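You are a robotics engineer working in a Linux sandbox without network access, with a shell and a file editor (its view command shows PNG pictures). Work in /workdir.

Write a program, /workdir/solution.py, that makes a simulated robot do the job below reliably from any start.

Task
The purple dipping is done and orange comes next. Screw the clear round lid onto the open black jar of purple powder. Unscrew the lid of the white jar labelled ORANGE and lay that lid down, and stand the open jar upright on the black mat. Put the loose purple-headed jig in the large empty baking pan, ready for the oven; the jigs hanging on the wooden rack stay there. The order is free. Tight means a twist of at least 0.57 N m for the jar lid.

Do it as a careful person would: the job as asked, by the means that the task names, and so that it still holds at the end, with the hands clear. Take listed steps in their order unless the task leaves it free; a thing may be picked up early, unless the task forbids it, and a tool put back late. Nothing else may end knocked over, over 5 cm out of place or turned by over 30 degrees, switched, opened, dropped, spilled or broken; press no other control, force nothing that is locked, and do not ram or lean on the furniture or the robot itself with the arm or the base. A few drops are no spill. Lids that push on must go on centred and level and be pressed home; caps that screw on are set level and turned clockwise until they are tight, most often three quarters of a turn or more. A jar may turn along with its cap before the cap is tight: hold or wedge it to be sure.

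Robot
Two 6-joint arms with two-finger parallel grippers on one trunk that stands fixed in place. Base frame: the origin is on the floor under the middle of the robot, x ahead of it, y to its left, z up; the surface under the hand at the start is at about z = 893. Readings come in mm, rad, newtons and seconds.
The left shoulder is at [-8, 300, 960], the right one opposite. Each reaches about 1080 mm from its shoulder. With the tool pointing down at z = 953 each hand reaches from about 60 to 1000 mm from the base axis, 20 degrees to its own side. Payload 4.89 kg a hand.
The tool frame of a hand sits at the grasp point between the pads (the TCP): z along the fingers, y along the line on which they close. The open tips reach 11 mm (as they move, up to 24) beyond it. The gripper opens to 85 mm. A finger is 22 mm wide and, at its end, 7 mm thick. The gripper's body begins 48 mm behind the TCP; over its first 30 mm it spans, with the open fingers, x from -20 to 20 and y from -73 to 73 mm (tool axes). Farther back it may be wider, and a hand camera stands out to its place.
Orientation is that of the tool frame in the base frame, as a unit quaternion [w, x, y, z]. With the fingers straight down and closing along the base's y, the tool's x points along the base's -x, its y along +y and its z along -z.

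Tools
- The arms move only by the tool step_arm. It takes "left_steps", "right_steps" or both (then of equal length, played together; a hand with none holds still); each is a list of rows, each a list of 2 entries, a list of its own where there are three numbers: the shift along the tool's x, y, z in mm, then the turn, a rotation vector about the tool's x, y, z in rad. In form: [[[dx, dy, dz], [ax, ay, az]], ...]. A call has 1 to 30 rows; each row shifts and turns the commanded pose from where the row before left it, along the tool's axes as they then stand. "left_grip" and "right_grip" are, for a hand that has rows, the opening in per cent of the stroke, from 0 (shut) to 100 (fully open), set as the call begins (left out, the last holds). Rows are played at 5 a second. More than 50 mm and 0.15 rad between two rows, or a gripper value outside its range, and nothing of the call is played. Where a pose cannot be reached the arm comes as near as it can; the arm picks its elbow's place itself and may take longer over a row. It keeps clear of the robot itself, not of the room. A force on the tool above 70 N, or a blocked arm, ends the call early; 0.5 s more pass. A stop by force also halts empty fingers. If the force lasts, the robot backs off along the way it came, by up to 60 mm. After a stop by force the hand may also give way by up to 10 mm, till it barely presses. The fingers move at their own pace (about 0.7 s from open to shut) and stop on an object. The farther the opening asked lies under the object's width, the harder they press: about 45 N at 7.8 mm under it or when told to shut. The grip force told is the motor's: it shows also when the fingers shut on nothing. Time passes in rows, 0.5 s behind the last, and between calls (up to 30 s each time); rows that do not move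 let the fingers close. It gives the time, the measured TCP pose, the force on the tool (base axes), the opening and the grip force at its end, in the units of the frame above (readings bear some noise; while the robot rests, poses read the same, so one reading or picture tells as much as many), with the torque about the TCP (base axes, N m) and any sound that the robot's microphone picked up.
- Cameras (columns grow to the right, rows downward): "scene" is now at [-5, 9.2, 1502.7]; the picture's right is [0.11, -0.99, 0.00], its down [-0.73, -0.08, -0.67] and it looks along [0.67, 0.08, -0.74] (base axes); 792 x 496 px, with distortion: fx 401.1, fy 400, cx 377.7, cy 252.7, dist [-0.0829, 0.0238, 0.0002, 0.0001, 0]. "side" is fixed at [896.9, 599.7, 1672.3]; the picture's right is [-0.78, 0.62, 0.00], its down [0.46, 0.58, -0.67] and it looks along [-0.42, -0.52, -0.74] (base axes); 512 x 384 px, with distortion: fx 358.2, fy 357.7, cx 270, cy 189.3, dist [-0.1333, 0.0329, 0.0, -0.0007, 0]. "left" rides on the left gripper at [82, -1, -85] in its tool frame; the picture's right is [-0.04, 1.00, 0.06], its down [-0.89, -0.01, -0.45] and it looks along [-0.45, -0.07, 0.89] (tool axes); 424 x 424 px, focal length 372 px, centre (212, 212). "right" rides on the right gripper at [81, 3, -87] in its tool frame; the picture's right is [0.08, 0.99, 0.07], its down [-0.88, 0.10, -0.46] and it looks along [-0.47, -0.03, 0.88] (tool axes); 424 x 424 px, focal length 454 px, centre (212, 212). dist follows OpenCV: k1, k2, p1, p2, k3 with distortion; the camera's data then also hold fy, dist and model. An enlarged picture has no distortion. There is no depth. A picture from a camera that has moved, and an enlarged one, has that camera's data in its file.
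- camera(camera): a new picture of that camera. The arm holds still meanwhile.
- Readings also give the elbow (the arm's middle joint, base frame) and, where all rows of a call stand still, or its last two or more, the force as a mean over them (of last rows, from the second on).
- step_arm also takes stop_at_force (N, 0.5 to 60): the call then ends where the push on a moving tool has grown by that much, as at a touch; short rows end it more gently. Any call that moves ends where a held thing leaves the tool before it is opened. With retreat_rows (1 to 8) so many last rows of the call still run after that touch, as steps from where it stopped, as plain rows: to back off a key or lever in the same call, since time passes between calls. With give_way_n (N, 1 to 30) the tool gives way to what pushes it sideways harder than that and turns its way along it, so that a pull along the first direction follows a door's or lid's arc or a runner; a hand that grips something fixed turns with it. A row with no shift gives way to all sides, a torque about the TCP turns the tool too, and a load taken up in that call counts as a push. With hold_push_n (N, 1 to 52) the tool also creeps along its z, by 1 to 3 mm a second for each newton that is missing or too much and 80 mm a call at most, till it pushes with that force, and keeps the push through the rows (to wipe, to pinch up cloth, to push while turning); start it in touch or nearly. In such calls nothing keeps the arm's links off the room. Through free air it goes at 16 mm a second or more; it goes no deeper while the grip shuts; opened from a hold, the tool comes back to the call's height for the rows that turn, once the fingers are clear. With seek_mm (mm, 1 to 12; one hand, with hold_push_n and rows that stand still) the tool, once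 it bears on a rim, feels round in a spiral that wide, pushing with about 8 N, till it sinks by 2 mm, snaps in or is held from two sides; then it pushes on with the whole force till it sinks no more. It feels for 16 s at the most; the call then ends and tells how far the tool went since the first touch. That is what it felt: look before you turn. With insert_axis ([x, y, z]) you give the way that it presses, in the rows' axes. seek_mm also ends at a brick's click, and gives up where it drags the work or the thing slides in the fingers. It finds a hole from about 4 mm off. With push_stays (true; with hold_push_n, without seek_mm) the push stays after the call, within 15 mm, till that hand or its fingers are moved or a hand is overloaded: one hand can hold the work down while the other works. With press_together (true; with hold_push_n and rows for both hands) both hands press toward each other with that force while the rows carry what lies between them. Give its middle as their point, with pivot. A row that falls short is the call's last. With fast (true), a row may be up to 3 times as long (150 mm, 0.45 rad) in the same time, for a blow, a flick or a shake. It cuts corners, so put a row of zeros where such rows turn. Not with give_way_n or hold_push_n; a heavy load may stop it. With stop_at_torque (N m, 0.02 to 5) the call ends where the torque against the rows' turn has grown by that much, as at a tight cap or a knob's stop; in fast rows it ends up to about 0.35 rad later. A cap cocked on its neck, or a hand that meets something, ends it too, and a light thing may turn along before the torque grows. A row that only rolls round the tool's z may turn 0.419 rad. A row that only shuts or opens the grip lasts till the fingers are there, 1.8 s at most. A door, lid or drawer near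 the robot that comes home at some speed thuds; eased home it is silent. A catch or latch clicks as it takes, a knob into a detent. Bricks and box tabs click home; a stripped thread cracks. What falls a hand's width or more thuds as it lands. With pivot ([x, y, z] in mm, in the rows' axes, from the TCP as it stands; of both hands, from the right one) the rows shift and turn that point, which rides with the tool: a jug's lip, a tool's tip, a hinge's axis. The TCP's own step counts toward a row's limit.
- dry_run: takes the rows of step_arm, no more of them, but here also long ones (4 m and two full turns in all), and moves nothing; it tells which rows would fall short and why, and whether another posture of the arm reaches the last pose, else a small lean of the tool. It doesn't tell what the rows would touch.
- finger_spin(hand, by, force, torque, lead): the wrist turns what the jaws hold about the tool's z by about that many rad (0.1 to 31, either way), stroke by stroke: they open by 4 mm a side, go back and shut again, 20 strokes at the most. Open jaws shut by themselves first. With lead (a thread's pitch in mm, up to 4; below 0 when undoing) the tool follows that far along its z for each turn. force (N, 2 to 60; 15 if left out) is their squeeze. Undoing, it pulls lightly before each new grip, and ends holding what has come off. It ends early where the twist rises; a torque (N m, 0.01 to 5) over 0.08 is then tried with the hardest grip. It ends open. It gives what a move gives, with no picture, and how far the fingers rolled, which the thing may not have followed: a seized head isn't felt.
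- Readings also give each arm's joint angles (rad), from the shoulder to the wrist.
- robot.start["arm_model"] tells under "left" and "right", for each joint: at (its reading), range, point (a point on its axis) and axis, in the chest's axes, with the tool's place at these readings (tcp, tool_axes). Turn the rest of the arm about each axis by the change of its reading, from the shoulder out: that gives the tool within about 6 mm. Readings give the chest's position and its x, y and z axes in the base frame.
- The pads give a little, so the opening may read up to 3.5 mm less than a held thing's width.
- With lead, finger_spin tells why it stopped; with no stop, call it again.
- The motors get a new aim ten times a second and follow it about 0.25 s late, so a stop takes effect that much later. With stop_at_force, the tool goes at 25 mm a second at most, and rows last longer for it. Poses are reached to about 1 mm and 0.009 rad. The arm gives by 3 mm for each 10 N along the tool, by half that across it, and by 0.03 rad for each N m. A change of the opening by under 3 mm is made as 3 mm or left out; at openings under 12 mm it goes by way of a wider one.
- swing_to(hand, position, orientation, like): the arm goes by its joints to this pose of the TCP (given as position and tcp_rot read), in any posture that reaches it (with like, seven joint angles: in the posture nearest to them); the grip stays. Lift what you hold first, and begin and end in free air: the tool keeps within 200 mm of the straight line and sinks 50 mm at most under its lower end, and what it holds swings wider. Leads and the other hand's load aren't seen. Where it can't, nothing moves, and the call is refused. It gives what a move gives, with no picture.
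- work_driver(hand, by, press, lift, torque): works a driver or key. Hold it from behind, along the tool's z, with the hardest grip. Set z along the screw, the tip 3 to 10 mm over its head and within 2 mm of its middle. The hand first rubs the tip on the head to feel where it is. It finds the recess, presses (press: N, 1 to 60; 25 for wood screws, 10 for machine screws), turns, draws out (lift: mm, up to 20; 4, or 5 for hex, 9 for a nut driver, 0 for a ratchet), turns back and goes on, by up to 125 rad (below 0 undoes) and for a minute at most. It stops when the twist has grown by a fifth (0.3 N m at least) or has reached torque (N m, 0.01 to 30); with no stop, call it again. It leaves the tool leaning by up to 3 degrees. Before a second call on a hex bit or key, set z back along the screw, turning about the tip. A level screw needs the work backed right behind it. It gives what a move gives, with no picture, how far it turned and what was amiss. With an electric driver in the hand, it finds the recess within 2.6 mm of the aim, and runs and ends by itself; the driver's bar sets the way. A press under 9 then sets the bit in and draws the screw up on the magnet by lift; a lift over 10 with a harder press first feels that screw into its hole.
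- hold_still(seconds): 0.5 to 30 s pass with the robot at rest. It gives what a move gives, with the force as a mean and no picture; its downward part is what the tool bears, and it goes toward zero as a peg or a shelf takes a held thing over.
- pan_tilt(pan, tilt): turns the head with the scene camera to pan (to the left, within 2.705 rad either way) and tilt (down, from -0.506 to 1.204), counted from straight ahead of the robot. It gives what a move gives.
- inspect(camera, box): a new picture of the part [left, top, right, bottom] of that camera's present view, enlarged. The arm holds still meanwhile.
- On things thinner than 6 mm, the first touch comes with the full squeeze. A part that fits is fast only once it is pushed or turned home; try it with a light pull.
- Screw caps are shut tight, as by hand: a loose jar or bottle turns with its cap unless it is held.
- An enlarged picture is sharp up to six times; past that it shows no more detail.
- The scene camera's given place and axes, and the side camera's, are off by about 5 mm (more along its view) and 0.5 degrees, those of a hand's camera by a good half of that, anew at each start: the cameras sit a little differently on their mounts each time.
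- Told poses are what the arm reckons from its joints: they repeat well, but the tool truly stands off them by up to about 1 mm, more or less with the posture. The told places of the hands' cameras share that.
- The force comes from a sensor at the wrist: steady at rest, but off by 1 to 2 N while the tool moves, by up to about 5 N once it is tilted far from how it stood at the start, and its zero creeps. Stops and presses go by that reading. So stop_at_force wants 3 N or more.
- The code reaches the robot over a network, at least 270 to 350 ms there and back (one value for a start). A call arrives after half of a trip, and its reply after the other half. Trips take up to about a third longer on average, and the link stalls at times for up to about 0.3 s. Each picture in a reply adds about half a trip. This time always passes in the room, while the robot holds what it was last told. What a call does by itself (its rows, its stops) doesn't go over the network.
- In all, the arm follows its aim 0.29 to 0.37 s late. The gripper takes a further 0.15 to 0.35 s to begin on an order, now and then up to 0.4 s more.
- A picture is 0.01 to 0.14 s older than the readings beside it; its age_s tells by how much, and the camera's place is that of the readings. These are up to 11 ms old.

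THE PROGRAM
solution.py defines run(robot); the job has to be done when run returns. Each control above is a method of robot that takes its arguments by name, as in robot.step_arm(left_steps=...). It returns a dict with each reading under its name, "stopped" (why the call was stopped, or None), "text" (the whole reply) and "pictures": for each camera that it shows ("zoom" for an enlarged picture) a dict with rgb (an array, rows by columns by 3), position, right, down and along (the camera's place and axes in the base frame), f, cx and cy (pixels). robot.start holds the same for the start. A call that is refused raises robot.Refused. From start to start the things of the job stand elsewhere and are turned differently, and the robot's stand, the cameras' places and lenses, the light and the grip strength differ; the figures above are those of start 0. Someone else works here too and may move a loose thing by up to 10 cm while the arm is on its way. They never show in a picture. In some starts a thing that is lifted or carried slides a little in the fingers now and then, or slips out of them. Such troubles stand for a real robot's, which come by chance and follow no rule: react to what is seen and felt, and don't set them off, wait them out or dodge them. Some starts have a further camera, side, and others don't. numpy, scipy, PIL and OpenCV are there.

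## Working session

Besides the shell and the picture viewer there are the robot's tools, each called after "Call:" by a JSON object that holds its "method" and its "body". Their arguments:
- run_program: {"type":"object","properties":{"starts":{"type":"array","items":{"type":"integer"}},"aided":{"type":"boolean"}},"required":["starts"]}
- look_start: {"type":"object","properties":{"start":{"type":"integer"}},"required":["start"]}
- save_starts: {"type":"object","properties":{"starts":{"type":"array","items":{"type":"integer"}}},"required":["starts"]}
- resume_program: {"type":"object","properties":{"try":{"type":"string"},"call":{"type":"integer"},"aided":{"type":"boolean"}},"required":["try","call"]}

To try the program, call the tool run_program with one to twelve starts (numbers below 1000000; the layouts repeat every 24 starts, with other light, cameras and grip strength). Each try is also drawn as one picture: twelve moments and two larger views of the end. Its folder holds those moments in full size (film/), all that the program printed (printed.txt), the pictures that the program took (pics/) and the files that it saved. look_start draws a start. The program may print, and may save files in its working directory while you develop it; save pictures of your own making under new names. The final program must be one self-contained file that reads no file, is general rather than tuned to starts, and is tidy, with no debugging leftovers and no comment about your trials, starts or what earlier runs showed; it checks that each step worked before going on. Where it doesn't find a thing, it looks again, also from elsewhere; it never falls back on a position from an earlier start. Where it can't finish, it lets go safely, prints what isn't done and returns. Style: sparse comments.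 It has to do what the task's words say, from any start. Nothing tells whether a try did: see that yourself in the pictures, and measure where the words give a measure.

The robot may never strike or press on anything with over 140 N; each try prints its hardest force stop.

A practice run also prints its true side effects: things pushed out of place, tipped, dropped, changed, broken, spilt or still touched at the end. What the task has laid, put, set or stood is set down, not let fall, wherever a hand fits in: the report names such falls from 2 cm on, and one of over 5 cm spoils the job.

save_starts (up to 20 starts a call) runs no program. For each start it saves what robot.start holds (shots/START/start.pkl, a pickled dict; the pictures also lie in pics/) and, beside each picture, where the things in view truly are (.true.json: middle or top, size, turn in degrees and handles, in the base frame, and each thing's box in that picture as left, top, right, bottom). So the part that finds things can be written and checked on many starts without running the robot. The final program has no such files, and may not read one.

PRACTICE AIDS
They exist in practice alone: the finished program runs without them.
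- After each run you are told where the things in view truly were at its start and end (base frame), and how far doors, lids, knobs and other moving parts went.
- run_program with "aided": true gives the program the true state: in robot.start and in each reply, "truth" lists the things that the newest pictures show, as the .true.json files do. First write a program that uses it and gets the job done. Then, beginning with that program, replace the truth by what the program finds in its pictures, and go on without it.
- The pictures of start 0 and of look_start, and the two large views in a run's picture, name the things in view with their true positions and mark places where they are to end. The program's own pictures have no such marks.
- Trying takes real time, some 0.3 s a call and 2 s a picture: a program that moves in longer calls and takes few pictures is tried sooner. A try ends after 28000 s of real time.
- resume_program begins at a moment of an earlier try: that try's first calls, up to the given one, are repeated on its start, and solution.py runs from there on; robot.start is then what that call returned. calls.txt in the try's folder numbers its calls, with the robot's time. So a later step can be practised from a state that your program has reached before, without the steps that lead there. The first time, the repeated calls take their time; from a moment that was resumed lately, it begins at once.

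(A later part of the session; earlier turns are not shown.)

Call:
{"method": "run_program", "body": {"starts": [13594,14603,15612,16621,17630,18639,19648,20657,21666,22675,23684,24693]}}

```text
start 13594: the program ran to its end; ended at 483 s after 216 calls; force stops 0; side effects: none; picture: runs/046_start13594/film.png
truly, at the start (base frame, mm): powder paint jar middle [654.0, 97.0, 893.0], turned 63.0 degrees; powder paint jar middle [624.0, -349.0, 890.0], turned -177.0 degrees; black bench mat top [644.0, -75.0, 858.0], turned 173.0 degrees; freshly painted jig middle [712.0, -328.0, 861.0], turned 174.0 degrees; baking pan middle [600.0, 370.0, 863.0], turned -110.0 degrees; jar lid middle [624.0, -349.0, 922.0], turned -177.0 degrees; flat parts box lid middle [720.0, -236.0, 875.0], turned to -0.0 degrees (shut 0.0, open 150.0); tweezers leg middle [550.0, -275.0, 863.0], turned to -0.0 degrees (shut 0.0, open 4.0); long tweezers middle [560.0, -268.0, 862.0], turned -8.0 degrees; split ring middle [724.0, -239.0, 863.0], turned 173.0 degrees; flat parts box middle [719.0, -233.0, 864.0], turned -153.0 degrees; spare masking pin middle [563.0, -237.0, 860.0], turned -103.0 degrees; split ring middle [749.0, -231.0, 863.0], turned 173.0 degrees; spare masking pin middle [557.0, -196.0, 860.0], turned -100.0 degrees; left oven door middle [724.0, -580.0, 1022.0], turned to 0.0 degrees (shut 0.0, open 105.0); jar lid middle [540.0, 1.0, 864.0], turned 173.0 degrees
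truly, at the end (base frame, mm): powder paint jar middle [654.0, 97.0, 893.0], turned 62.0 degrees; powder paint jar middle [512.0, -139.0, 893.0], turned -177.0 degrees; black bench mat top [644.0, -75.0, 858.0], turned 173.0 degrees; freshly painted jig middle [598.0, 356.0, 863.0], turned 167.0 degrees; baking pan middle [600.0, 370.0, 863.0], turned -110.0 degrees; jig with eyes middle [624.0, -671.0, 1186.0], turned 145.0 degrees; tweezers leg middle [550.0, -275.0, 863.0], turned to -0.0 degrees (shut 0.0, open 4.0); long tweezers middle [560.0, -268.0, 862.0], turned -8.0 degrees; jig with eyes middle [552.0, -771.0, 1186.0], turned 145.0 degrees; wooden jig rack middle [528.0, -796.0, 1096.0], turned -125.0 degrees; jig with eyes middle [519.0, -818.0, 1186.0], turned 145.0 degrees; forceps handle middle [656.0, 547.0, 857.0], turned to -0.0 degrees (shut 0.0, open 30.0); left oven door middle [724.0, -580.0, 1022.0], turned to 0.0 degrees (shut 0.0, open 105.0); locking forceps middle [654.0, 576.0, 857.0], turned 148.0 degrees
truly, parts that move: flat parts box lid turns from 0 (shut) to 150 (open) degrees: -0 at the start, -0 to -0 on the way, -0 at the end; tweezers leg turns from 0 (shut) to 4 (open) degrees: -0 at the start, -0 to -0 on the way, -0 at the end; left oven door turns from 0 (shut) to 105 (open) degrees: 0 at the start, 0 to 0 on the way, 0 at the end; forceps handle turns from 0 (shut) to 30 (open) degrees: -0 at the start, -0 to -0 on the way, -0 at the end; foam-lined jig box lid turns from 0 (shut) to 150 (open) degrees: -0 at the start, -0 to -0 on the way, -0 at the end
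The purple jar is shut with 0.81 N m.
Done: screwing the clear lid onto the purple jar.
Done: unscrewing the orange jar's lid and laying it down.
Done: standing the open orange jar on the mat.
Done: putting the jig in the baking pan.

start 14603: the program ran to its end; ended at 460 s after 207 calls; force stops 0; side effects: none; picture: runs/046_start14603/film.png
truly, at the start (base frame, mm): powder paint jar middle [605.0, -150.0, 815.0], turned 162.0 degrees; powder paint jar middle [654.0, -370.0, 813.0], turned -164.0 degrees; black bench mat top [679.0, -102.0, 784.0], turned 177.0 degrees; freshly painted jig middle [754.0, -322.0, 786.0], turned 178.0 degrees; baking pan middle [617.0, 273.0, 789.0], turned 84.0 degrees; jar lid middle [582.0, -41.0, 789.0], turned 177.0 degrees; jar lid middle [654.0, -370.0, 841.0], turned -164.0 degrees; spare masking pin middle [595.0, -115.0, 786.0], turned -76.0 degrees; jig with eyes middle [694.0, -634.0, 1087.0], turned 148.0 degrees; ball jig middle [674.0, -76.0, 787.0], turned -139.0 degrees; tweezers leg middle [578.0, -271.0, 789.0], turned to -0.0 degrees (shut 0.0, open 4.0); long tweezers middle [587.0, -264.0, 789.0], turned 1.0 degrees; ball jig middle [705.0, -75.0, 787.0], turned -177.0 degrees; bench mat middle [679.0, -103.0, 783.0], turned 177.0 degrees; foam-lined jig box lid middle [761.0, -61.0, 803.0], turned to -0.0 degrees (shut 0.0, open 150.0); spare masking pin middle [617.0, -251.0, 786.0], turned -100.0 degrees
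truly, at the end (base frame, mm): powder paint jar middle [604.0, -150.0, 815.0], turned 162.0 degrees; powder paint jar middle [639.0, 15.0, 815.0], turned -164.0 degrees; black bench mat top [680.0, -102.0, 784.0], turned 177.0 degrees; freshly painted jig middle [613.0, 272.0, 789.0], turned 177.0 degrees; baking pan middle [617.0, 273.0, 789.0], turned 84.0 degrees; tweezers leg middle [578.0, -271.0, 789.0], turned to -0.0 degrees (shut 0.0, open 4.0); long tweezers middle [587.0, -264.0, 789.0], turned 1.0 degrees; jig with eyes middle [694.0, -634.0, 1087.0], turned 148.0 degrees; fan switch middle [541.0, 562.0, 702.0], turned to -0.0 degrees (shut 0.0, open 50.0); wooden jig rack middle [616.0, -750.0, 1003.0], turned -122.0 degrees; jar lid middle [604.0, -150.0, 844.0], turned -93.0 degrees
truly, parts that move: tweezers leg turns from 0 (shut) to 4 (open) degrees: -0 at the start, -0 to -0 on the way, -0 at the end; foam-lined jig box lid turns from 0 (shut) to 150 (open) degrees: -0 at the start, -0 to -0 on the way, -0 at the end; left oven door turns from 0 (shut) to 105 (open) degrees: 0 at the start, 0 to 0 on the way, 0 at the end; flat parts box lid turns from 0 (shut) to 150 (open) degrees: -0 at the start, -0 to -0 on the way, -0 at the end; fan switch turns from 0 (shut) to 50 (open) degrees: -0 at the start, -0 to -0 on the way, -0 at the end; forceps handle turns from 0 (shut) to 30 (open) degrees: -0 at the start, -0 to -0 on the way, -0 at the end
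The purple jar is shut with 1.02 N m.
Done: screwing the clear lid onto the purple jar.
Done: unscrewing the orange jar's lid and laying it down.
Done: standing the open orange jar on the mat.
Done: putting the jig in the baking pan.

start 15612: the program ran to its end; ended at 911 s after 463 calls; force stops 0; side effects: none; picture: runs/046_start15612/film.png
truly, at the start (base frame, mm): powder paint jar middle [508.0, -27.0, 846.0], turned -40.0 degrees; powder paint jar middle [641.0, -226.0, 842.0], turned 176.0 degrees; black bench mat top [619.0, 28.0, 813.0], turned -174.0 degrees; freshly painted jig middle [729.0, -184.0, 815.0], turned -174.0 degrees; baking pan middle [504.0, 394.0, 818.0], turned -164.0 degrees; jar lid middle [511.0, 76.0, 818.0], turned -174.0 degrees; jar lid middle [641.0, -226.0, 872.0], turned 176.0 degrees; jig with eyes middle [715.0, -509.0, 1126.0], turned 157.0 degrees; ball jig middle [610.0, 54.0, 816.0], turned -131.0 degrees; foam-lined jig box lid middle [695.0, 84.0, 833.0], turned to -0.0 degrees (shut 0.0, open 150.0); ball jig middle [641.0, 59.0, 816.0], turned -169.0 degrees; spare masking pin middle [535.0, 2.0, 814.0], turned -67.0 degrees; hard foam pad middle [695.0, 88.0, 821.0], turned -174.0 degrees; bench mat middle [619.0, 27.0, 812.0], turned -174.0 degrees; foam-lined jig box middle [693.0, 105.0, 821.0], turned -174.0 degrees; tweezers leg middle [543.0, -158.0, 817.0], turned to -0.0 degrees (shut 0.0, open 4.0)
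truly, at the end (base frame, mm): powder paint jar middle [507.0, -31.0, 845.0], turned -42.0 degrees; powder paint jar middle [558.0, 143.0, 845.0], turned 175.0 degrees; black bench mat top [618.0, 28.0, 813.0], turned -174.0 degrees; freshly painted jig middle [505.0, 389.0, 818.0], turned 180.0 degrees; baking pan middle [505.0, 394.0, 818.0], turned -164.0 degrees; forceps handle middle [492.0, 614.0, 812.0], turned to -0.0 degrees (shut 0.0, open 30.0); locking forceps middle [487.0, 640.0, 812.0], turned 153.0 degrees; jig with eyes middle [671.0, -612.0, 1126.0], turned 157.0 degrees; jig with eyes middle [715.0, -509.0, 1126.0], turned 157.0 degrees; jig with eyes middle [650.0, -660.0, 1126.0], turned 157.0 degrees; wooden jig rack middle [654.0, -639.0, 1039.0], turned -113.0 degrees; extinguisher strap middle [473.0, -814.0, 1045.0], turned to 0.0 degrees (shut 0.0, open 110.0); fan switch middle [376.0, 680.0, 727.0], turned to -0.0 degrees (shut 0.0, open 50.0); tweezers leg middle [543.0, -158.0, 817.0], turned to -0.0 degrees (shut 0.0, open 4.0); long tweezers middle [550.0, -150.0, 817.0], turned 10.0 degrees
truly, parts that move: foam-lined jig box lid turns from 0 (shut) to 150 (open) degrees: -0 at the start, -0 to -0 on the way, -0 at the end; tweezers leg turns from 0 (shut) to 4 (open) degrees: -0 at the start, -0 to -0 on the way, -0 at the end; forceps handle turns from 0 (shut) to 30 (open) degrees: -0 at the start, -0 to -0 on the way, -0 at the end; left oven door turns from 0 (shut) to 105 (open) degrees: 0 at the start, 0 to 0 on the way, 0 at the end; fan switch turns from 0 (shut) to 50 (open) degrees: -0 at the start, -0 to -0 on the way, -0 at the end; extinguisher strap turns from 0 (shut) to 110 (open) degrees: 0 at the start, 0 to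 0 on the way, 0 at the end; flat parts box lid turns from 0 (shut) to 150 (open) degrees: -0 at the start, -0 to -0 on the way, -0 at the end
Setback in shut_purple_jar: the lid did not go over the neck
Setback in shut_purple_jar: the lid did not go over the neck
The purple jar is shut with 0.95 N m.
Done: screwing the clear lid onto the purple jar.
Done: unscrewing the orange jar's lid and laying it down.
Done: standing the open orange jar on the mat.
Done: putting the jig in the baking pan.

start 16621: the program ran to its end; ended at 572 s after 268 calls; force stops 0; side effects: none; picture: runs/046_start16621/film.png
truly, at the start (base frame, mm): powder paint jar middle [609.0, -56.0, 922.0], turned 45.0 degrees; powder paint jar middle [719.0, -268.0, 920.0], turned 176.0 degrees; black bench mat top [677.0, 14.0, 891.0], turned -174.0 degrees; freshly painted jig middle [789.0, -197.0, 893.0], turned -173.0 degrees; baking pan middle [572.0, 394.0, 896.0], turned 99.0 degrees; jar lid middle [569.0, 60.0, 896.0], turned -174.0 degrees; jar lid middle [719.0, -268.0, 949.0], turned 176.0 degrees; tweezers leg middle [602.0, -175.0, 896.0], turned to -0.0 degrees (shut 0.0, open 4.0); long tweezers middle [610.0, -166.0, 895.0], turned 10.0 degrees; spare masking pin middle [638.0, -148.0, 892.0], turned -90.0 degrees; spare masking pin middle [624.0, -112.0, 892.0], turned -87.0 degrees; ball jig middle [668.0, 39.0, 894.0], turned -130.0 degrees; jig with eyes middle [780.0, -524.0, 1231.0], turned 157.0 degrees; ball jig middle [699.0, 45.0, 894.0], turned -168.0 degrees; foam-lined jig box lid middle [753.0, 70.0, 913.0], turned to -0.0 degrees (shut 0.0, open 150.0); bench mat middle [677.0, 12.0, 889.0], turned -173.0 degrees
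truly, at the end (base frame, mm): powder paint jar middle [610.0, -57.0, 922.0], turned 45.0 degrees; powder paint jar middle [627.0, 142.0, 922.0], turned 176.0 degrees; black bench mat top [677.0, 14.0, 891.0], turned -174.0 degrees; freshly painted jig middle [567.0, 395.0, 896.0], turned 179.0 degrees; baking pan middle [572.0, 394.0, 896.0], turned 99.0 degrees; fan switch middle [427.0, 665.0, 798.0], turned to -0.0 degrees (shut 0.0, open 50.0); locking forceps middle [590.0, 646.0, 890.0], turned -126.0 degrees; forceps handle middle [616.0, 646.0, 890.0], turned to -0.0 degrees (shut 0.0, open 30.0)
truly, parts that move: tweezers leg turns from 0 (shut) to 4 (open) degrees: -0 at the start, -0 to -0 on the way, -0 at the end; foam-lined jig box lid turns from 0 (shut) to 150 (open) degrees: -0 at the start, -0 to -0 on the way, -0 at the end; fan switch turns from 0 (shut) to 50 (open) degrees: -0 at the start, -0 to -0 on the way, -0 at the end; left oven door turns from 0 (shut) to 105 (open) degrees: 0 at the start, 0 to 0 on the way, 0 at the end; forceps handle turns from 0 (shut) to 30 (open) degrees: -0 at the start, -0 to -0 on the way, -0 at the end; flat parts box lid turns from 0 (shut) to 150 (open) degrees: -0 at the start, -0 to -0 on the way, -0 at the end
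The purple jar is shut with 0.91 N m.
Done: screwing the clear lid onto the purple jar.
Done: unscrewing the orange jar's lid and laying it down.
Done: standing the open orange jar on the mat.
Done: putting the jig in the baking pan.

start 17630: the program ran to its end; ended at 470 s after 203 calls; force stops 0; side effects: none; picture: runs/046_start17630/film.png
truly, at the start (base frame, mm): powder paint jar middle [546.0, -139.0, 832.0], turned -156.0 degrees; powder paint jar middle [659.0, -359.0, 830.0], turned -175.0 degrees; black bench mat top [663.0, -93.0, 801.0], turned 177.0 degrees; freshly painted jig middle [739.0, -320.0, 803.0], turned 177.0 degrees; baking pan middle [640.0, 246.0, 806.0], turned 174.0 degrees; jar lid middle [563.0, -30.0, 806.0], turned 177.0 degrees; jar lid middle [659.0, -359.0, 860.0], turned -175.0 degrees; ball jig middle [658.0, -67.0, 804.0], turned -139.0 degrees; ball jig middle [689.0, -66.0, 804.0], turned -178.0 degrees; bench mat middle [663.0, -94.0, 799.0], turned 177.0 degrees; foam-lined jig box lid middle [747.0, -50.0, 821.0], turned to -0.0 degrees (shut 0.0, open 150.0); hard foam pad middle [748.0, -45.0, 810.0], turned 177.0 degrees; foam-lined jig box middle [748.0, -28.0, 809.0], turned 177.0 degrees; tweezers leg middle [558.0, -267.0, 805.0], turned to -0.0 degrees (shut 0.0, open 4.0); jig with eyes middle [617.0, -737.0, 1107.0], turned 148.0 degrees; long tweezers middle [567.0, -259.0, 805.0], turned 1.0 degrees
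truly, at the end (base frame, mm): powder paint jar middle [544.0, -139.0, 832.0], turned -157.0 degrees; powder paint jar middle [616.0, 35.0, 832.0], turned -175.0 degrees; black bench mat top [663.0, -93.0, 801.0], turned 177.0 degrees; freshly painted jig middle [632.0, 250.0, 806.0], turned 169.0 degrees; baking pan middle [640.0, 246.0, 806.0], turned 174.0 degrees; tweezers leg middle [558.0, -267.0, 805.0], turned to -0.0 degrees (shut 0.0, open 4.0); long tweezers middle [567.0, -259.0, 805.0], turned 1.0 degrees; jig with eyes middle [677.0, -641.0, 1107.0], turned 148.0 degrees; jar lid middle [544.0, -139.0, 862.0], turned -94.0 degrees; jig with eyes middle [617.0, -737.0, 1107.0], turned 148.0 degrees; fan switch middle [522.0, 591.0, 717.0], turned to -0.0 degrees (shut 0.0, open 50.0); jig with eyes middle [589.0, -782.0, 1107.0], turned 148.0 degrees; wooden jig rack middle [595.0, -761.0, 1023.0], turned -122.0 degrees; forceps handle middle [664.0, 409.0, 800.0], turned to -0.0 degrees (shut 0.0, open 30.0); locking forceps middle [656.0, 434.0, 800.0], turned 160.0 degrees
truly, parts that move: foam-lined jig box lid turns from 0 (shut) to 150 (open) degrees: -0 at the start, -0 to -0 on the way, -0 at the end; tweezers leg turns from 0 (shut) to 4 (open) degrees: -0 at the start, -0 to -0 on the way, -0 at the end; left oven door turns from 0 (shut) to 105 (open) degrees: 0 at the start, 0 to 0 on the way, 0 at the end; fan switch turns from 0 (shut) to 50 (open) degrees: -0 at the start, -0 to -0 on the way, -0 at the end; flat parts box lid turns from 0 (shut) to 150 (open) degrees: -0 at the start, -0 to -0 on the way, -0 at the end; forceps handle turns from 0 (shut) to 30 (open) degrees: -0 at the start, -0 to -0 on the way, -0 at the end
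The purple jar is shut with 0.95 N m.
Done: screwing the clear lid onto the purple jar.
Done: unscrewing the orange jar's lid and laying it down.
Done: standing the open orange jar on the mat.
Done: putting the jig in the baking pan.

start 18639: the program ran to its end; ended at 518 s after 219 calls; force stops 0; side effects: none; picture: runs/046_start18639/film.png
truly, at the start (base frame, mm): powder paint jar middle [670.0, 54.0, 986.0], turned 47.0 degrees; powder paint jar middle [689.0, -366.0, 983.0], turned -172.0 degrees; black bench mat top [695.0, -72.0, 952.0], turned 175.0 degrees; freshly painted jig middle [771.0, -319.0, 954.0], turned 176.0 degrees; baking pan middle [670.0, 350.0, 958.0], turned 93.0 degrees; long tweezers middle [605.0, -277.0, 957.0], turned -4.0 degrees; tweezers leg middle [594.0, -285.0, 957.0], turned to -0.0 degrees (shut 0.0, open 4.0); jar lid middle [689.0, -366.0, 1015.0], turned -172.0 degrees; spare masking pin middle [620.0, -236.0, 953.0], turned -101.0 degrees; spare masking pin middle [612.0, -195.0, 953.0], turned -98.0 degrees; spare masking pin middle [600.0, -84.0, 953.0], turned -77.0 degrees; jar lid middle [588.0, -1.0, 957.0], turned 175.0 degrees; flat parts box lid middle [776.0, -230.0, 970.0], turned to -0.0 degrees (shut 0.0, open 150.0); bench mat middle [695.0, -73.0, 950.0], turned 176.0 degrees; flat parts box middle [775.0, -227.0, 958.0], turned -151.0 degrees; split ring middle [781.0, -233.0, 957.0], turned 175.0 degrees
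truly, at the end (base frame, mm): powder paint jar middle [671.0, 54.0, 986.0], turned 46.0 degrees; powder paint jar middle [553.0, -206.0, 986.0], turned -172.0 degrees; black bench mat top [695.0, -72.0, 952.0], turned 175.0 degrees; freshly painted jig middle [663.0, 338.0, 957.0], turned 174.0 degrees; baking pan middle [670.0, 350.0, 958.0], turned 93.0 degrees; tweezers leg middle [594.0, -285.0, 957.0], turned to -0.0 degrees (shut 0.0, open 4.0); long tweezers middle [605.0, -277.0, 957.0], turned -4.0 degrees
truly, parts that move: tweezers leg turns from 0 (shut) to 4 (open) degrees: -0 at the start, -0 to -0 on the way, -0 at the end; flat parts box lid turns from 0 (shut) to 150 (open) degrees: -0 at the start, -0 to -0 on the way, -0 at the end; foam-lined jig box lid turns from 0 (shut) to 150 (open) degrees: -0 at the start, -0 to -0 on the way, -0 at the end; left oven door turns from 0 (shut) to 105 (open) degrees: 0 at the start, 0 to 0 on the way, 0 at the end; forceps handle turns from 0 (shut) to 30 (open) degrees: -0 at the start, -0 to -0 on the way, -0 at the end
The purple jar is shut with 0.94 N m.
Done: screwing the clear lid onto the purple jar.
Done: unscrewing the orange jar's lid and laying it down.
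Done: standing the open orange jar on the mat.
Done: putting the jig in the baking pan.

start 19648: the program ran to its end; ended at 458 s after 200 calls; force stops 0; side effects: none; picture: runs/046_start19648/film.png
truly, at the start (base frame, mm): powder paint jar middle [476.0, -168.0, 917.0], turned 113.0 degrees; powder paint jar middle [634.0, -375.0, 914.0], turned -173.0 degrees; black bench mat top [619.0, -97.0, 882.0], turned 178.0 degrees; freshly painted jig middle [708.0, -344.0, 884.0], turned 179.0 degrees; baking pan middle [541.0, 300.0, 887.0], turned -8.0 degrees; jar lid middle [634.0, -375.0, 947.0], turned -173.0 degrees; jar lid middle [508.0, -30.0, 888.0], turned 178.0 degrees; tweezers leg middle [510.0, -313.0, 887.0], turned to -0.0 degrees (shut 0.0, open 4.0); long tweezers middle [519.0, -303.0, 886.0], turned 6.0 degrees; ball jig middle [613.0, -68.0, 885.0], turned -138.0 degrees; jig with eyes middle [649.0, -697.0, 1219.0], turned 149.0 degrees; foam-lined jig box lid middle [711.0, -47.0, 904.0], turned to -0.0 degrees (shut 0.0, open 150.0); ball jig middle [647.0, -67.0, 885.0], turned -176.0 degrees; hard foam pad middle [711.0, -42.0, 891.0], turned 179.0 degrees; foam-lined jig box middle [711.0, -24.0, 891.0], turned 179.0 degrees; left oven door middle [742.0, -597.0, 1050.0], turned to 0.0 degrees (shut 0.0, open 105.0)
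truly, at the end (base frame, mm): powder paint jar middle [477.0, -167.0, 917.0], turned 112.0 degrees; powder paint jar middle [534.0, -52.0, 917.0], turned -174.0 degrees; black bench mat top [619.0, -97.0, 882.0], turned 178.0 degrees; freshly painted jig middle [540.0, 303.0, 887.0], turned 173.0 degrees; baking pan middle [541.0, 300.0, 887.0], turned -8.0 degrees; tweezers leg middle [510.0, -313.0, 887.0], turned to -0.0 degrees (shut 0.0, open 4.0); long tweezers middle [519.0, -303.0, 886.0], turned 6.0 degrees; jar lid middle [477.0, -167.0, 949.0], turned -92.0 degrees; spare masking pin middle [552.0, -267.0, 884.0], turned -98.0 degrees; spare masking pin middle [542.0, -226.0, 884.0], turned -95.0 degrees; jig with eyes middle [649.0, -697.0, 1219.0], turned 149.0 degrees; fan switch middle [447.0, 648.0, 790.0], turned to -0.0 degrees (shut 0.0, open 50.0); forceps handle middle [651.0, 576.0, 881.0], turned to -0.0 degrees (shut 0.0, open 30.0); locking forceps middle [643.0, 604.0, 881.0], turned 159.0 degrees
truly, parts that move: tweezers leg turns from 0 (shut) to 4 (open) degrees: -0 at the start, -0 to -0 on the way, -0 at the end; foam-lined jig box lid turns from 0 (shut) to 150 (open) degrees: -0 at the start, -0 to -0 on the way, -0 at the end; left oven door turns from 0 (shut) to 105 (open) degrees: 0 at the start, 0 to 0 on the way, 0 at the end; flat parts box lid turns from 0 (shut) to 150 (open) degrees: -0 at the start, -0 to -0 on the way, -0 at the end; fan switch turns from 0 (shut) to 50 (open) degrees: -0 at the start, -0 to -0 on the way, -0 at the end; forceps handle turns from 0 (shut) to 30 (open) degrees: -0 at the start, -0 to -0 on the way, -0 at the end
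The purple jar is shut with 1.06 N m.
Done: screwing the clear lid onto the purple jar.
Done: unscrewing the orange jar's lid and laying it down.
Done: standing the open orange jar on the mat.
Done: putting the jig in the baking pan.

start 20657: the program ran to its end; ended at 484 s after 211 calls; force stops 0; side effects: none; picture: runs/046_start20657/film.png
truly, at the start (base frame, mm): powder paint jar middle [518.0, -59.0, 860.0], turned 171.0 degrees; powder paint jar middle [645.0, -276.0, 857.0], turned 178.0 degrees; black bench mat top [641.0, 14.0, 828.0], turned -176.0 degrees; freshly painted jig middle [747.0, -205.0, 830.0], turned -176.0 degrees; baking pan middle [538.0, 372.0, 832.0], turned 99.0 degrees; jar lid middle [645.0, -276.0, 887.0], turned 178.0 degrees; foam-lined jig box lid middle [720.0, 68.0, 848.0], turned to -0.0 degrees (shut 0.0, open 150.0); jar lid middle [532.0, 65.0, 833.0], turned -176.0 degrees; tweezers leg middle [558.0, -174.0, 832.0], turned to -0.0 degrees (shut 0.0, open 4.0); hard foam pad middle [719.0, 73.0, 836.0], turned -175.0 degrees; long tweezers middle [566.0, -165.0, 832.0], turned 8.0 degrees; foam-lined jig box middle [718.0, 90.0, 835.0], turned -175.0 degrees; ball jig middle [747.0, 375.0, 832.0], turned -6.0 degrees; steel jig tray middle [781.0, 342.0, 832.0], turned -88.0 degrees; heavy ball jig middle [796.0, 306.0, 833.0], turned -90.0 degrees; ball jig middle [632.0, 40.0, 830.0], turned -132.0 degrees
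truly, at the end (base frame, mm): powder paint jar middle [517.0, -59.0, 860.0], turned 171.0 degrees; powder paint jar middle [566.0, 56.0, 860.0], turned 178.0 degrees; black bench mat top [641.0, 14.0, 828.0], turned -176.0 degrees; freshly painted jig middle [529.0, 354.0, 832.0], turned -178.0 degrees; baking pan middle [538.0, 372.0, 832.0], turned 99.0 degrees; forceps handle middle [605.0, 569.0, 827.0], turned to -0.0 degrees (shut 0.0, open 30.0); jig with eyes middle [676.0, -637.0, 1144.0], turned 155.0 degrees; jig with eyes middle [724.0, -534.0, 1144.0], turned 155.0 degrees; locking forceps middle [611.0, 595.0, 827.0], turned 131.0 degrees; jig with eyes middle [654.0, -686.0, 1144.0], turned 155.0 degrees; wooden jig rack middle [659.0, -664.0, 1056.0], turned -115.0 degrees; fan switch middle [412.0, 682.0, 741.0], turned to -0.0 degrees (shut 0.0, open 50.0); tweezers leg middle [558.0, -174.0, 832.0], turned to -0.0 degrees (shut 0.0, open 4.0); long tweezers middle [566.0, -165.0, 832.0], turned 8.0 degrees
truly, parts that move: foam-lined jig box lid turns from 0 (shut) to 150 (open) degrees: -0 at the start, -0 to -0 on the way, -0 at the end; tweezers leg turns from 0 (shut) to 4 (open) degrees: -0 at the start, -0 to -0 on the way, -0 at the end; forceps handle turns from 0 (shut) to 30 (open) degrees: -0 at the start, -0 to -0 on the way, -0 at the end; left oven door turns from 0 (shut) to 105 (open) degrees: 0 at the start, 0 to 0 on the way, 0 at the end; fan switch turns from 0 (shut) to 50 (open) degrees: -0 at the start, -0 to -0 on the way, -0 at the end; flat parts box lid turns from 0 (shut) to 150 (open) degrees: -0 at the start, -0 to -0 on the way, -0 at the end
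The purple jar is shut with 1.02 N m.
Done: screwing the clear lid onto the purple jar.
Done: unscrewing the orange jar's lid and laying it down.
Done: standing the open orange jar on the mat.
Done: putting the jig in the baking pan.

start 21666: the program ran to its end; ended at 552 s after 252 calls; force stops 0; side effects: none; picture: runs/046_start21666/film.png
truly, at the start (base frame, mm): powder paint jar middle [557.0, -25.0, 845.0], turned 9.0 degrees; powder paint jar middle [708.0, -286.0, 843.0], turned -167.0 degrees; black bench mat top [694.0, -7.0, 814.0], turned -180.0 degrees; freshly painted jig middle [782.0, -227.0, 816.0], turned -179.0 degrees; baking pan middle [622.0, 364.0, 819.0], turned -89.0 degrees; jig with eyes middle [738.0, -549.0, 1124.0], turned 151.0 degrees; jar lid middle [708.0, -286.0, 872.0], turned -167.0 degrees; left oven door middle [820.0, -456.0, 968.0], turned to 0.0 degrees (shut 0.0, open 105.0); jig with eyes middle [684.0, -647.0, 1124.0], turned 151.0 degrees; wooden jig rack middle [665.0, -672.0, 1038.0], turned -119.0 degrees; tweezers leg middle [600.0, -185.0, 818.0], turned to -0.0 degrees (shut 0.0, open 4.0); jig with eyes middle [659.0, -693.0, 1124.0], turned 151.0 degrees; long tweezers middle [608.0, -177.0, 818.0], turned 4.0 degrees; jar lid middle [591.0, 51.0, 819.0], turned -180.0 degrees; right oven door middle [821.0, -658.0, 968.0], turned to 0.0 degrees (shut 0.0, open 105.0); spare masking pin middle [608.0, -25.0, 815.0], turned -72.0 degrees
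truly, at the end (base frame, mm): powder paint jar middle [556.0, -25.0, 845.0], turned 8.0 degrees; powder paint jar middle [659.0, 127.0, 845.0], turned -166.0 degrees; black bench mat top [694.0, -7.0, 814.0], turned -180.0 degrees; freshly painted jig middle [612.0, 368.0, 818.0], turned 175.0 degrees; baking pan middle [622.0, 364.0, 819.0], turned -89.0 degrees; jig with eyes middle [684.0, -647.0, 1124.0], turned 151.0 degrees; jig with eyes middle [659.0, -693.0, 1124.0], turned 151.0 degrees; jig with eyes middle [738.0, -549.0, 1124.0], turned 151.0 degrees; wooden jig rack middle [665.0, -672.0, 1038.0], turned -119.0 degrees; forceps handle middle [646.0, 556.0, 813.0], turned to -0.0 degrees (shut 0.0, open 30.0); locking forceps middle [628.0, 575.0, 813.0], turned -174.0 degrees; fan switch middle [516.0, 664.0, 729.0], turned to -0.0 degrees (shut 0.0, open 50.0)
truly, parts that move: left oven door turns from 0 (shut) to 105 (open) degrees: 0 at the start, 0 to 0 on the way, 0 at the end; tweezers leg turns from 0 (shut) to 4 (open) degrees: -0 at the start, -0 to -0 on the way, -0 at the end; right oven door turns from 0 (shut) to 105 (open) degrees: 0 at the start, 0 to 0 on the way, 0 at the end; flat parts box lid turns from 0 (shut) to 150 (open) degrees: -0 at the start, -0 to -0 on the way, -0 at the end; forceps handle turns from 0 (shut) to 30 (open) degrees: -0 at the start, -0 to -0 on the way, -0 at the end; fan switch turns from 0 (shut) to 50 (open) degrees: -0 at the start, -0 to -0 on the way, -0 at the end; foam-lined jig box lid turns from 0 (shut) to 150 (open) degrees: -0 at the start, -0 to -0 on the way, -0 at the end
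The purple jar is shut with 0.81 N m.
Done: screwing the clear lid onto the purple jar.
Done: unscrewing the orange jar's lid and laying it down.
Done: standing the open orange jar on the mat.
Done: putting the jig in the baking pan.

start 22675: the program ran to its end; ended at 505 s after 226 calls; force stops 0; side effects: none; picture: runs/046_start22675/film.png
truly, at the start (base frame, mm): powder paint jar middle [588.0, 166.0, 909.0], turned 113.0 degrees; powder paint jar middle [688.0, -276.0, 906.0], turned -173.0 degrees; black bench mat top [644.0, 4.0, 875.0], turned -174.0 degrees; freshly painted jig middle [764.0, -226.0, 877.0], turned -174.0 degrees; baking pan middle [532.0, 370.0, 880.0], turned 172.0 degrees; jar lid middle [688.0, -276.0, 938.0], turned -173.0 degrees; tweezers leg middle [585.0, -152.0, 879.0], turned to -0.0 degrees (shut 0.0, open 4.0); long tweezers middle [593.0, -143.0, 879.0], turned 7.0 degrees; spare masking pin middle [601.0, -170.0, 876.0], turned -91.0 degrees; spare masking pin middle [586.0, -131.0, 876.0], turned -88.0 degrees; spare masking pin middle [554.0, -25.0, 876.0], turned -67.0 degrees; jar lid middle [528.0, 54.0, 880.0], turned -174.0 degrees; flat parts box lid middle [752.0, -136.0, 892.0], turned to -0.0 degrees (shut 0.0, open 150.0); ball jig middle [734.0, 380.0, 879.0], turned -5.0 degrees; flat parts box middle [750.0, -133.0, 881.0], turned -141.0 degrees; split ring middle [757.0, -138.0, 879.0], turned -174.0 degrees
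truly, at the end (base frame, mm): powder paint jar middle [587.0, 166.0, 909.0], turned 113.0 degrees; powder paint jar middle [530.0, -92.0, 909.0], turned -175.0 degrees; black bench mat top [645.0, 4.0, 875.0], turned -174.0 degrees; freshly painted jig middle [530.0, 367.0, 880.0], turned 175.0 degrees; baking pan middle [532.0, 370.0, 880.0], turned 172.0 degrees; locking forceps middle [600.0, 581.0, 874.0], turned -135.0 degrees; forceps handle middle [628.0, 577.0, 874.0], turned to -0.0 degrees (shut 0.0, open 30.0); fan switch middle [380.0, 705.0, 784.0], turned to -0.0 degrees (shut 0.0, open 50.0); jig with eyes middle [751.0, -575.0, 1205.0], turned 157.0 degrees
truly, parts that move: tweezers leg turns from 0 (shut) to 4 (open) degrees: -0 at the start, -0 to -0 on the way, -0 at the end; flat parts box lid turns from 0 (shut) to 150 (open) degrees: -0 at the start, -0 to -0 on the way, -0 at the end; forceps handle turns from 0 (shut) to 30 (open) degrees: -0 at the start, -0 to -0 on the way, -0 at the end; fan switch turns from 0 (shut) to 50 (open) degrees: -0 at the start, -0 to -0 on the way, -0 at the end; foam-lined jig box lid turns from 0 (shut) to 150 (open) degrees: -0 at the start, -0 to -0 on the way, -0 at the end; left oven door turns from 0 (shut) to 105 (open) degrees: 0 at the start, 0 to 0 on the way, 0 at the end
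The purple jar is shut with 0.93 N m.
Done: screwing the clear lid onto the purple jar.
Done: unscrewing the orange jar's lid and laying it down.
Done: standing the open orange jar on the mat.
Done: putting the jig in the baking pan.

start 23684: the program ran to its end; ended at 528 s after 234 calls; force stops 0; side effects: none; picture: runs/046_start23684/film.png
truly, at the start (base frame, mm): powder paint jar middle [519.0, -113.0, 1060.0], turned 138.0 degrees; powder paint jar middle [642.0, -353.0, 1057.0], turned -170.0 degrees; black bench mat top [661.0, -26.0, 1025.0], turned 178.0 degrees; freshly painted jig middle [744.0, -281.0, 1027.0], turned 179.0 degrees; baking pan middle [612.0, 488.0, 1031.0], turned 174.0 degrees; tweezers leg middle [559.0, -241.0, 1030.0], turned to -0.0 degrees (shut 0.0, open 4.0); long tweezers middle [572.0, -237.0, 1030.0], turned -24.0 degrees; spare masking pin middle [592.0, -200.0, 1026.0], turned -98.0 degrees; jar lid middle [642.0, -353.0, 1090.0], turned -170.0 degrees; spare masking pin middle [582.0, -157.0, 1026.0], turned -95.0 degrees; jar lid middle [548.0, 42.0, 1030.0], turned 178.0 degrees; spare masking pin middle [564.0, -43.0, 1026.0], turned -74.0 degrees; bench mat middle [661.0, -28.0, 1023.0], turned 179.0 degrees; flat parts box lid middle [753.0, -185.0, 1043.0], turned to -0.0 degrees (shut 0.0, open 150.0); ball jig middle [655.0, 3.0, 1028.0], turned -138.0 degrees; flat parts box middle [751.0, -182.0, 1031.0], turned -148.0 degrees
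truly, at the end (base frame, mm): powder paint jar middle [518.0, -113.0, 1060.0], turned 137.0 degrees; powder paint jar middle [577.0, 23.0, 1060.0], turned -171.0 degrees; black bench mat top [661.0, -26.0, 1025.0], turned 178.0 degrees; freshly painted jig middle [605.0, 477.0, 1031.0], turned 174.0 degrees; baking pan middle [612.0, 488.0, 1031.0], turned 174.0 degrees; tweezers leg middle [559.0, -241.0, 1030.0], turned to -0.0 degrees (shut 0.0, open 4.0); long tweezers middle [572.0, -237.0, 1030.0], turned -24.0 degrees; jar lid middle [518.0, -113.0, 1093.0], turned -93.0 degrees; jig with eyes middle [691.0, -639.0, 1418.0], turned 149.0 degrees; jig with eyes middle [627.0, -747.0, 1418.0], turned 149.0 degrees; wooden jig rack middle [604.0, -775.0, 1307.0], turned -121.0 degrees; spare masking pin middle [592.0, -200.0, 1026.0], turned -98.0 degrees
truly, parts that move: tweezers leg turns from 0 (shut) to 4 (open) degrees: -0 at the start, -0 to -0 on the way, -0 at the end; flat parts box lid turns from 0 (shut) to 150 (open) degrees: -0 at the start, -0 to -0 on the way, -0 at the end; foam-lined jig box lid turns from 0 (shut) to 150 (open) degrees: -0 at the start, -0 to -0 on the way, -0 at the end; left oven door turns from 0 (shut) to 105 (open) degrees: 0 at the start, 0 to 0 on the way, 0 at the end; forceps handle turns from 0 (shut) to 30 (open) degrees: -0 at the start, -0 to -0 on the way, -0 at the end
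The purple jar is shut with 0.95 N m.
Done: screwing the clear lid onto the purple jar.
Done: unscrewing the orange jar's lid and laying it down.
Done: standing the open orange jar on the mat.
Done: putting the jig in the baking pan.

start 24693: the program ran to its end; ended at 508 s after 224 calls; force stops 0; side effects: none; picture: runs/046_start24693/film.png
truly, at the start (base frame, mm): powder paint jar middle [510.0, -154.0, 1025.0], turned -28.0 degrees; powder paint jar middle [631.0, -381.0, 1023.0], turned -168.0 degrees; black bench mat top [660.0, -80.0, 991.0], turned 178.0 degrees; freshly painted jig middle [740.0, -328.0, 993.0], turned 179.0 degrees; baking pan middle [552.0, 347.0, 997.0], turned 79.0 degrees; jar lid middle [550.0, -13.0, 996.0], turned 178.0 degrees; long tweezers middle [577.0, -270.0, 996.0], turned 13.0 degrees; tweezers leg middle [569.0, -280.0, 996.0], turned to -0.0 degrees (shut 0.0, open 4.0); jar lid middle [631.0, -381.0, 1055.0], turned -168.0 degrees; spare masking pin middle [593.0, -248.0, 992.0], turned -98.0 degrees; spare masking pin middle [584.0, -207.0, 992.0], turned -96.0 degrees; spare masking pin middle [566.0, -96.0, 992.0], turned -74.0 degrees; ball jig middle [654.0, -51.0, 994.0], turned -138.0 degrees; bench mat middle [660.0, -81.0, 989.0], turned 179.0 degrees
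truly, at the end (base frame, mm): powder paint jar middle [510.0, -154.0, 1025.0], turned -28.0 degrees; powder paint jar middle [579.0, -33.0, 1025.0], turned -168.0 degrees; black bench mat top [661.0, -80.0, 991.0], turned 178.0 degrees; freshly painted jig middle [548.0, 350.0, 1001.0], turned 151.0 degrees; baking pan middle [552.0, 347.0, 997.0], turned 79.0 degrees; jar lid middle [510.0, -154.0, 1057.0], turned -92.0 degrees; tweezers leg middle [569.0, -280.0, 996.0], turned to -0.0 degrees (shut 0.0, open 4.0); long tweezers middle [577.0, -270.0, 996.0], turned 13.0 degrees; locking forceps middle [614.0, 571.0, 990.0], turned -154.0 degrees; forceps handle middle [639.0, 558.0, 990.0], turned to -0.0 degrees (shut 0.0, open 30.0); jig with eyes middle [689.0, -676.0, 1371.0], turned 149.0 degrees
truly, parts that move: tweezers leg turns from 0 (shut) to 4 (open) degrees: -0 at the start, -0 to -0 on the way, -0 at the end; forceps handle turns from 0 (shut) to 30 (open) degrees: -0 at the start, -0 to -0 on the way, -0 at the end; foam-lined jig box lid turns from 0 (shut) to 150 (open) degrees: -0 at the start, -0 to -0 on the way, -0 at the end; flat parts box lid turns from 0 (shut) to 150 (open) degrees: -0 at the start, -0 to -0 on the way, -0 at the end; left oven door turns from 0 (shut) to 105 (open) degrees: 0 at the start, 0 to 0 on the way, 0 at the end; fan switch turns from 0 (shut) to 50 (open) degrees: -0 at the start, -0 to -0 on the way, -0 at the end
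The purple jar is shut with 0.82 N m.
Done: screwing the clear lid onto the purple jar.
Done: unscrewing the orange jar's lid and laying it down.
Done: standing the open orange jar on the mat.
Done: putting the jig in the baking pan.
```

```bash
cd /workdir && cp solution.py dev/solution_046.py && cp -r src dev/src_046 && cat > dev/ends.py <<'E'
import sys,glob,cv2,numpy as np
ims=[]
for d in sorted(glob.glob(f'/workdir/runs/{sys.argv[1]}_start*')):
    im=cv2.imread(sorted(glob.glob(d+'/film/*'))[-1]); h,w=im.shape[:2]
    im=cv2.resize(im[int(.33*h):int(.72*h),int(.08*w):int(.80*w)],(760,258),interpolation=cv2.INTER_CUBIC)
    cv2.putText(im,d.split('start')[-1],(5,20),0,.7,(0,255,255),2); ims.append(im)
while len(ims)%2: ims.append(ims[0]*0)
cv2.imwrite('/tmp/ends.png',np.vstack([np.hstack(ims[i:i+2]) for i in range(0,len(ims),2)]))
E
python3 dev/ends.py 046; ls runs/046_start15612/pics/*.png | xargs -n1 basename | tr '\n' ' '
```

```text
000_left.png 000_right.png 000_scene.png 000_side.png 001_scene.png 002_left.png 003_right.png 008_scene.png 009_zoom.png 021_zoom.png 023_zoom.png 024_zoom.png 028_right.png 031_right.png 034_right.png 037_right.png 039_right.png 048_right.png 056_right.png 064_right.png 067_right.png 071_right.png 075_right.png 078_right.png 082_right.png 085_right.png 089_right.png 092_right.png 096_right.png 099_right.png 103_right.png 106_right.png 110_right.png 113_right.png 117_right.png 120_right.png 124_right.png 127_right.png 130_right.png 134_right.png 137_right.png 141_right.png 144_right.png 147_right.png 159_right.png 161_zoom.png 162_zoom.png 164_zoom.png 167_right.png 169_right.png 172_right.png 174_right.png 182_right.png 189_right.png 196_right.png 199_right.png 202_right.png 205_right.png 209_right.png 212_right.png 215_right.png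 218_right.png 222_right.png 225_right.png 228_right.png 231_right.png 234_right.png 238_right.png 241_right.png 244_right.png 247_right.png 251_right.png 254_right.png 257_right.png 260_right.png 263_right.png 267_right.png 270_right.png 273_right.png 284_right.png 287_zoom.png 288_zoom.png 289_zoom.png 291_right.png 294_right.png 296_right.png 298_right.png 306_right.png 312_right.png 318_right.png 322_right.png 327_right.png 383_zoom.png 384_zoom.png 386_right.png 393_right.png 404_right.png 411_right.png 464_right.png 469_right.png 472_zoom.png 473_zoom.png 474_zoom.png 478_right.png 480_right.png 495_zoom.png 496_zoom.png 497_zoom.png 499_left.png 501_left.png 509_zoom.png 516_zoom.png 517_zoom.png 
```

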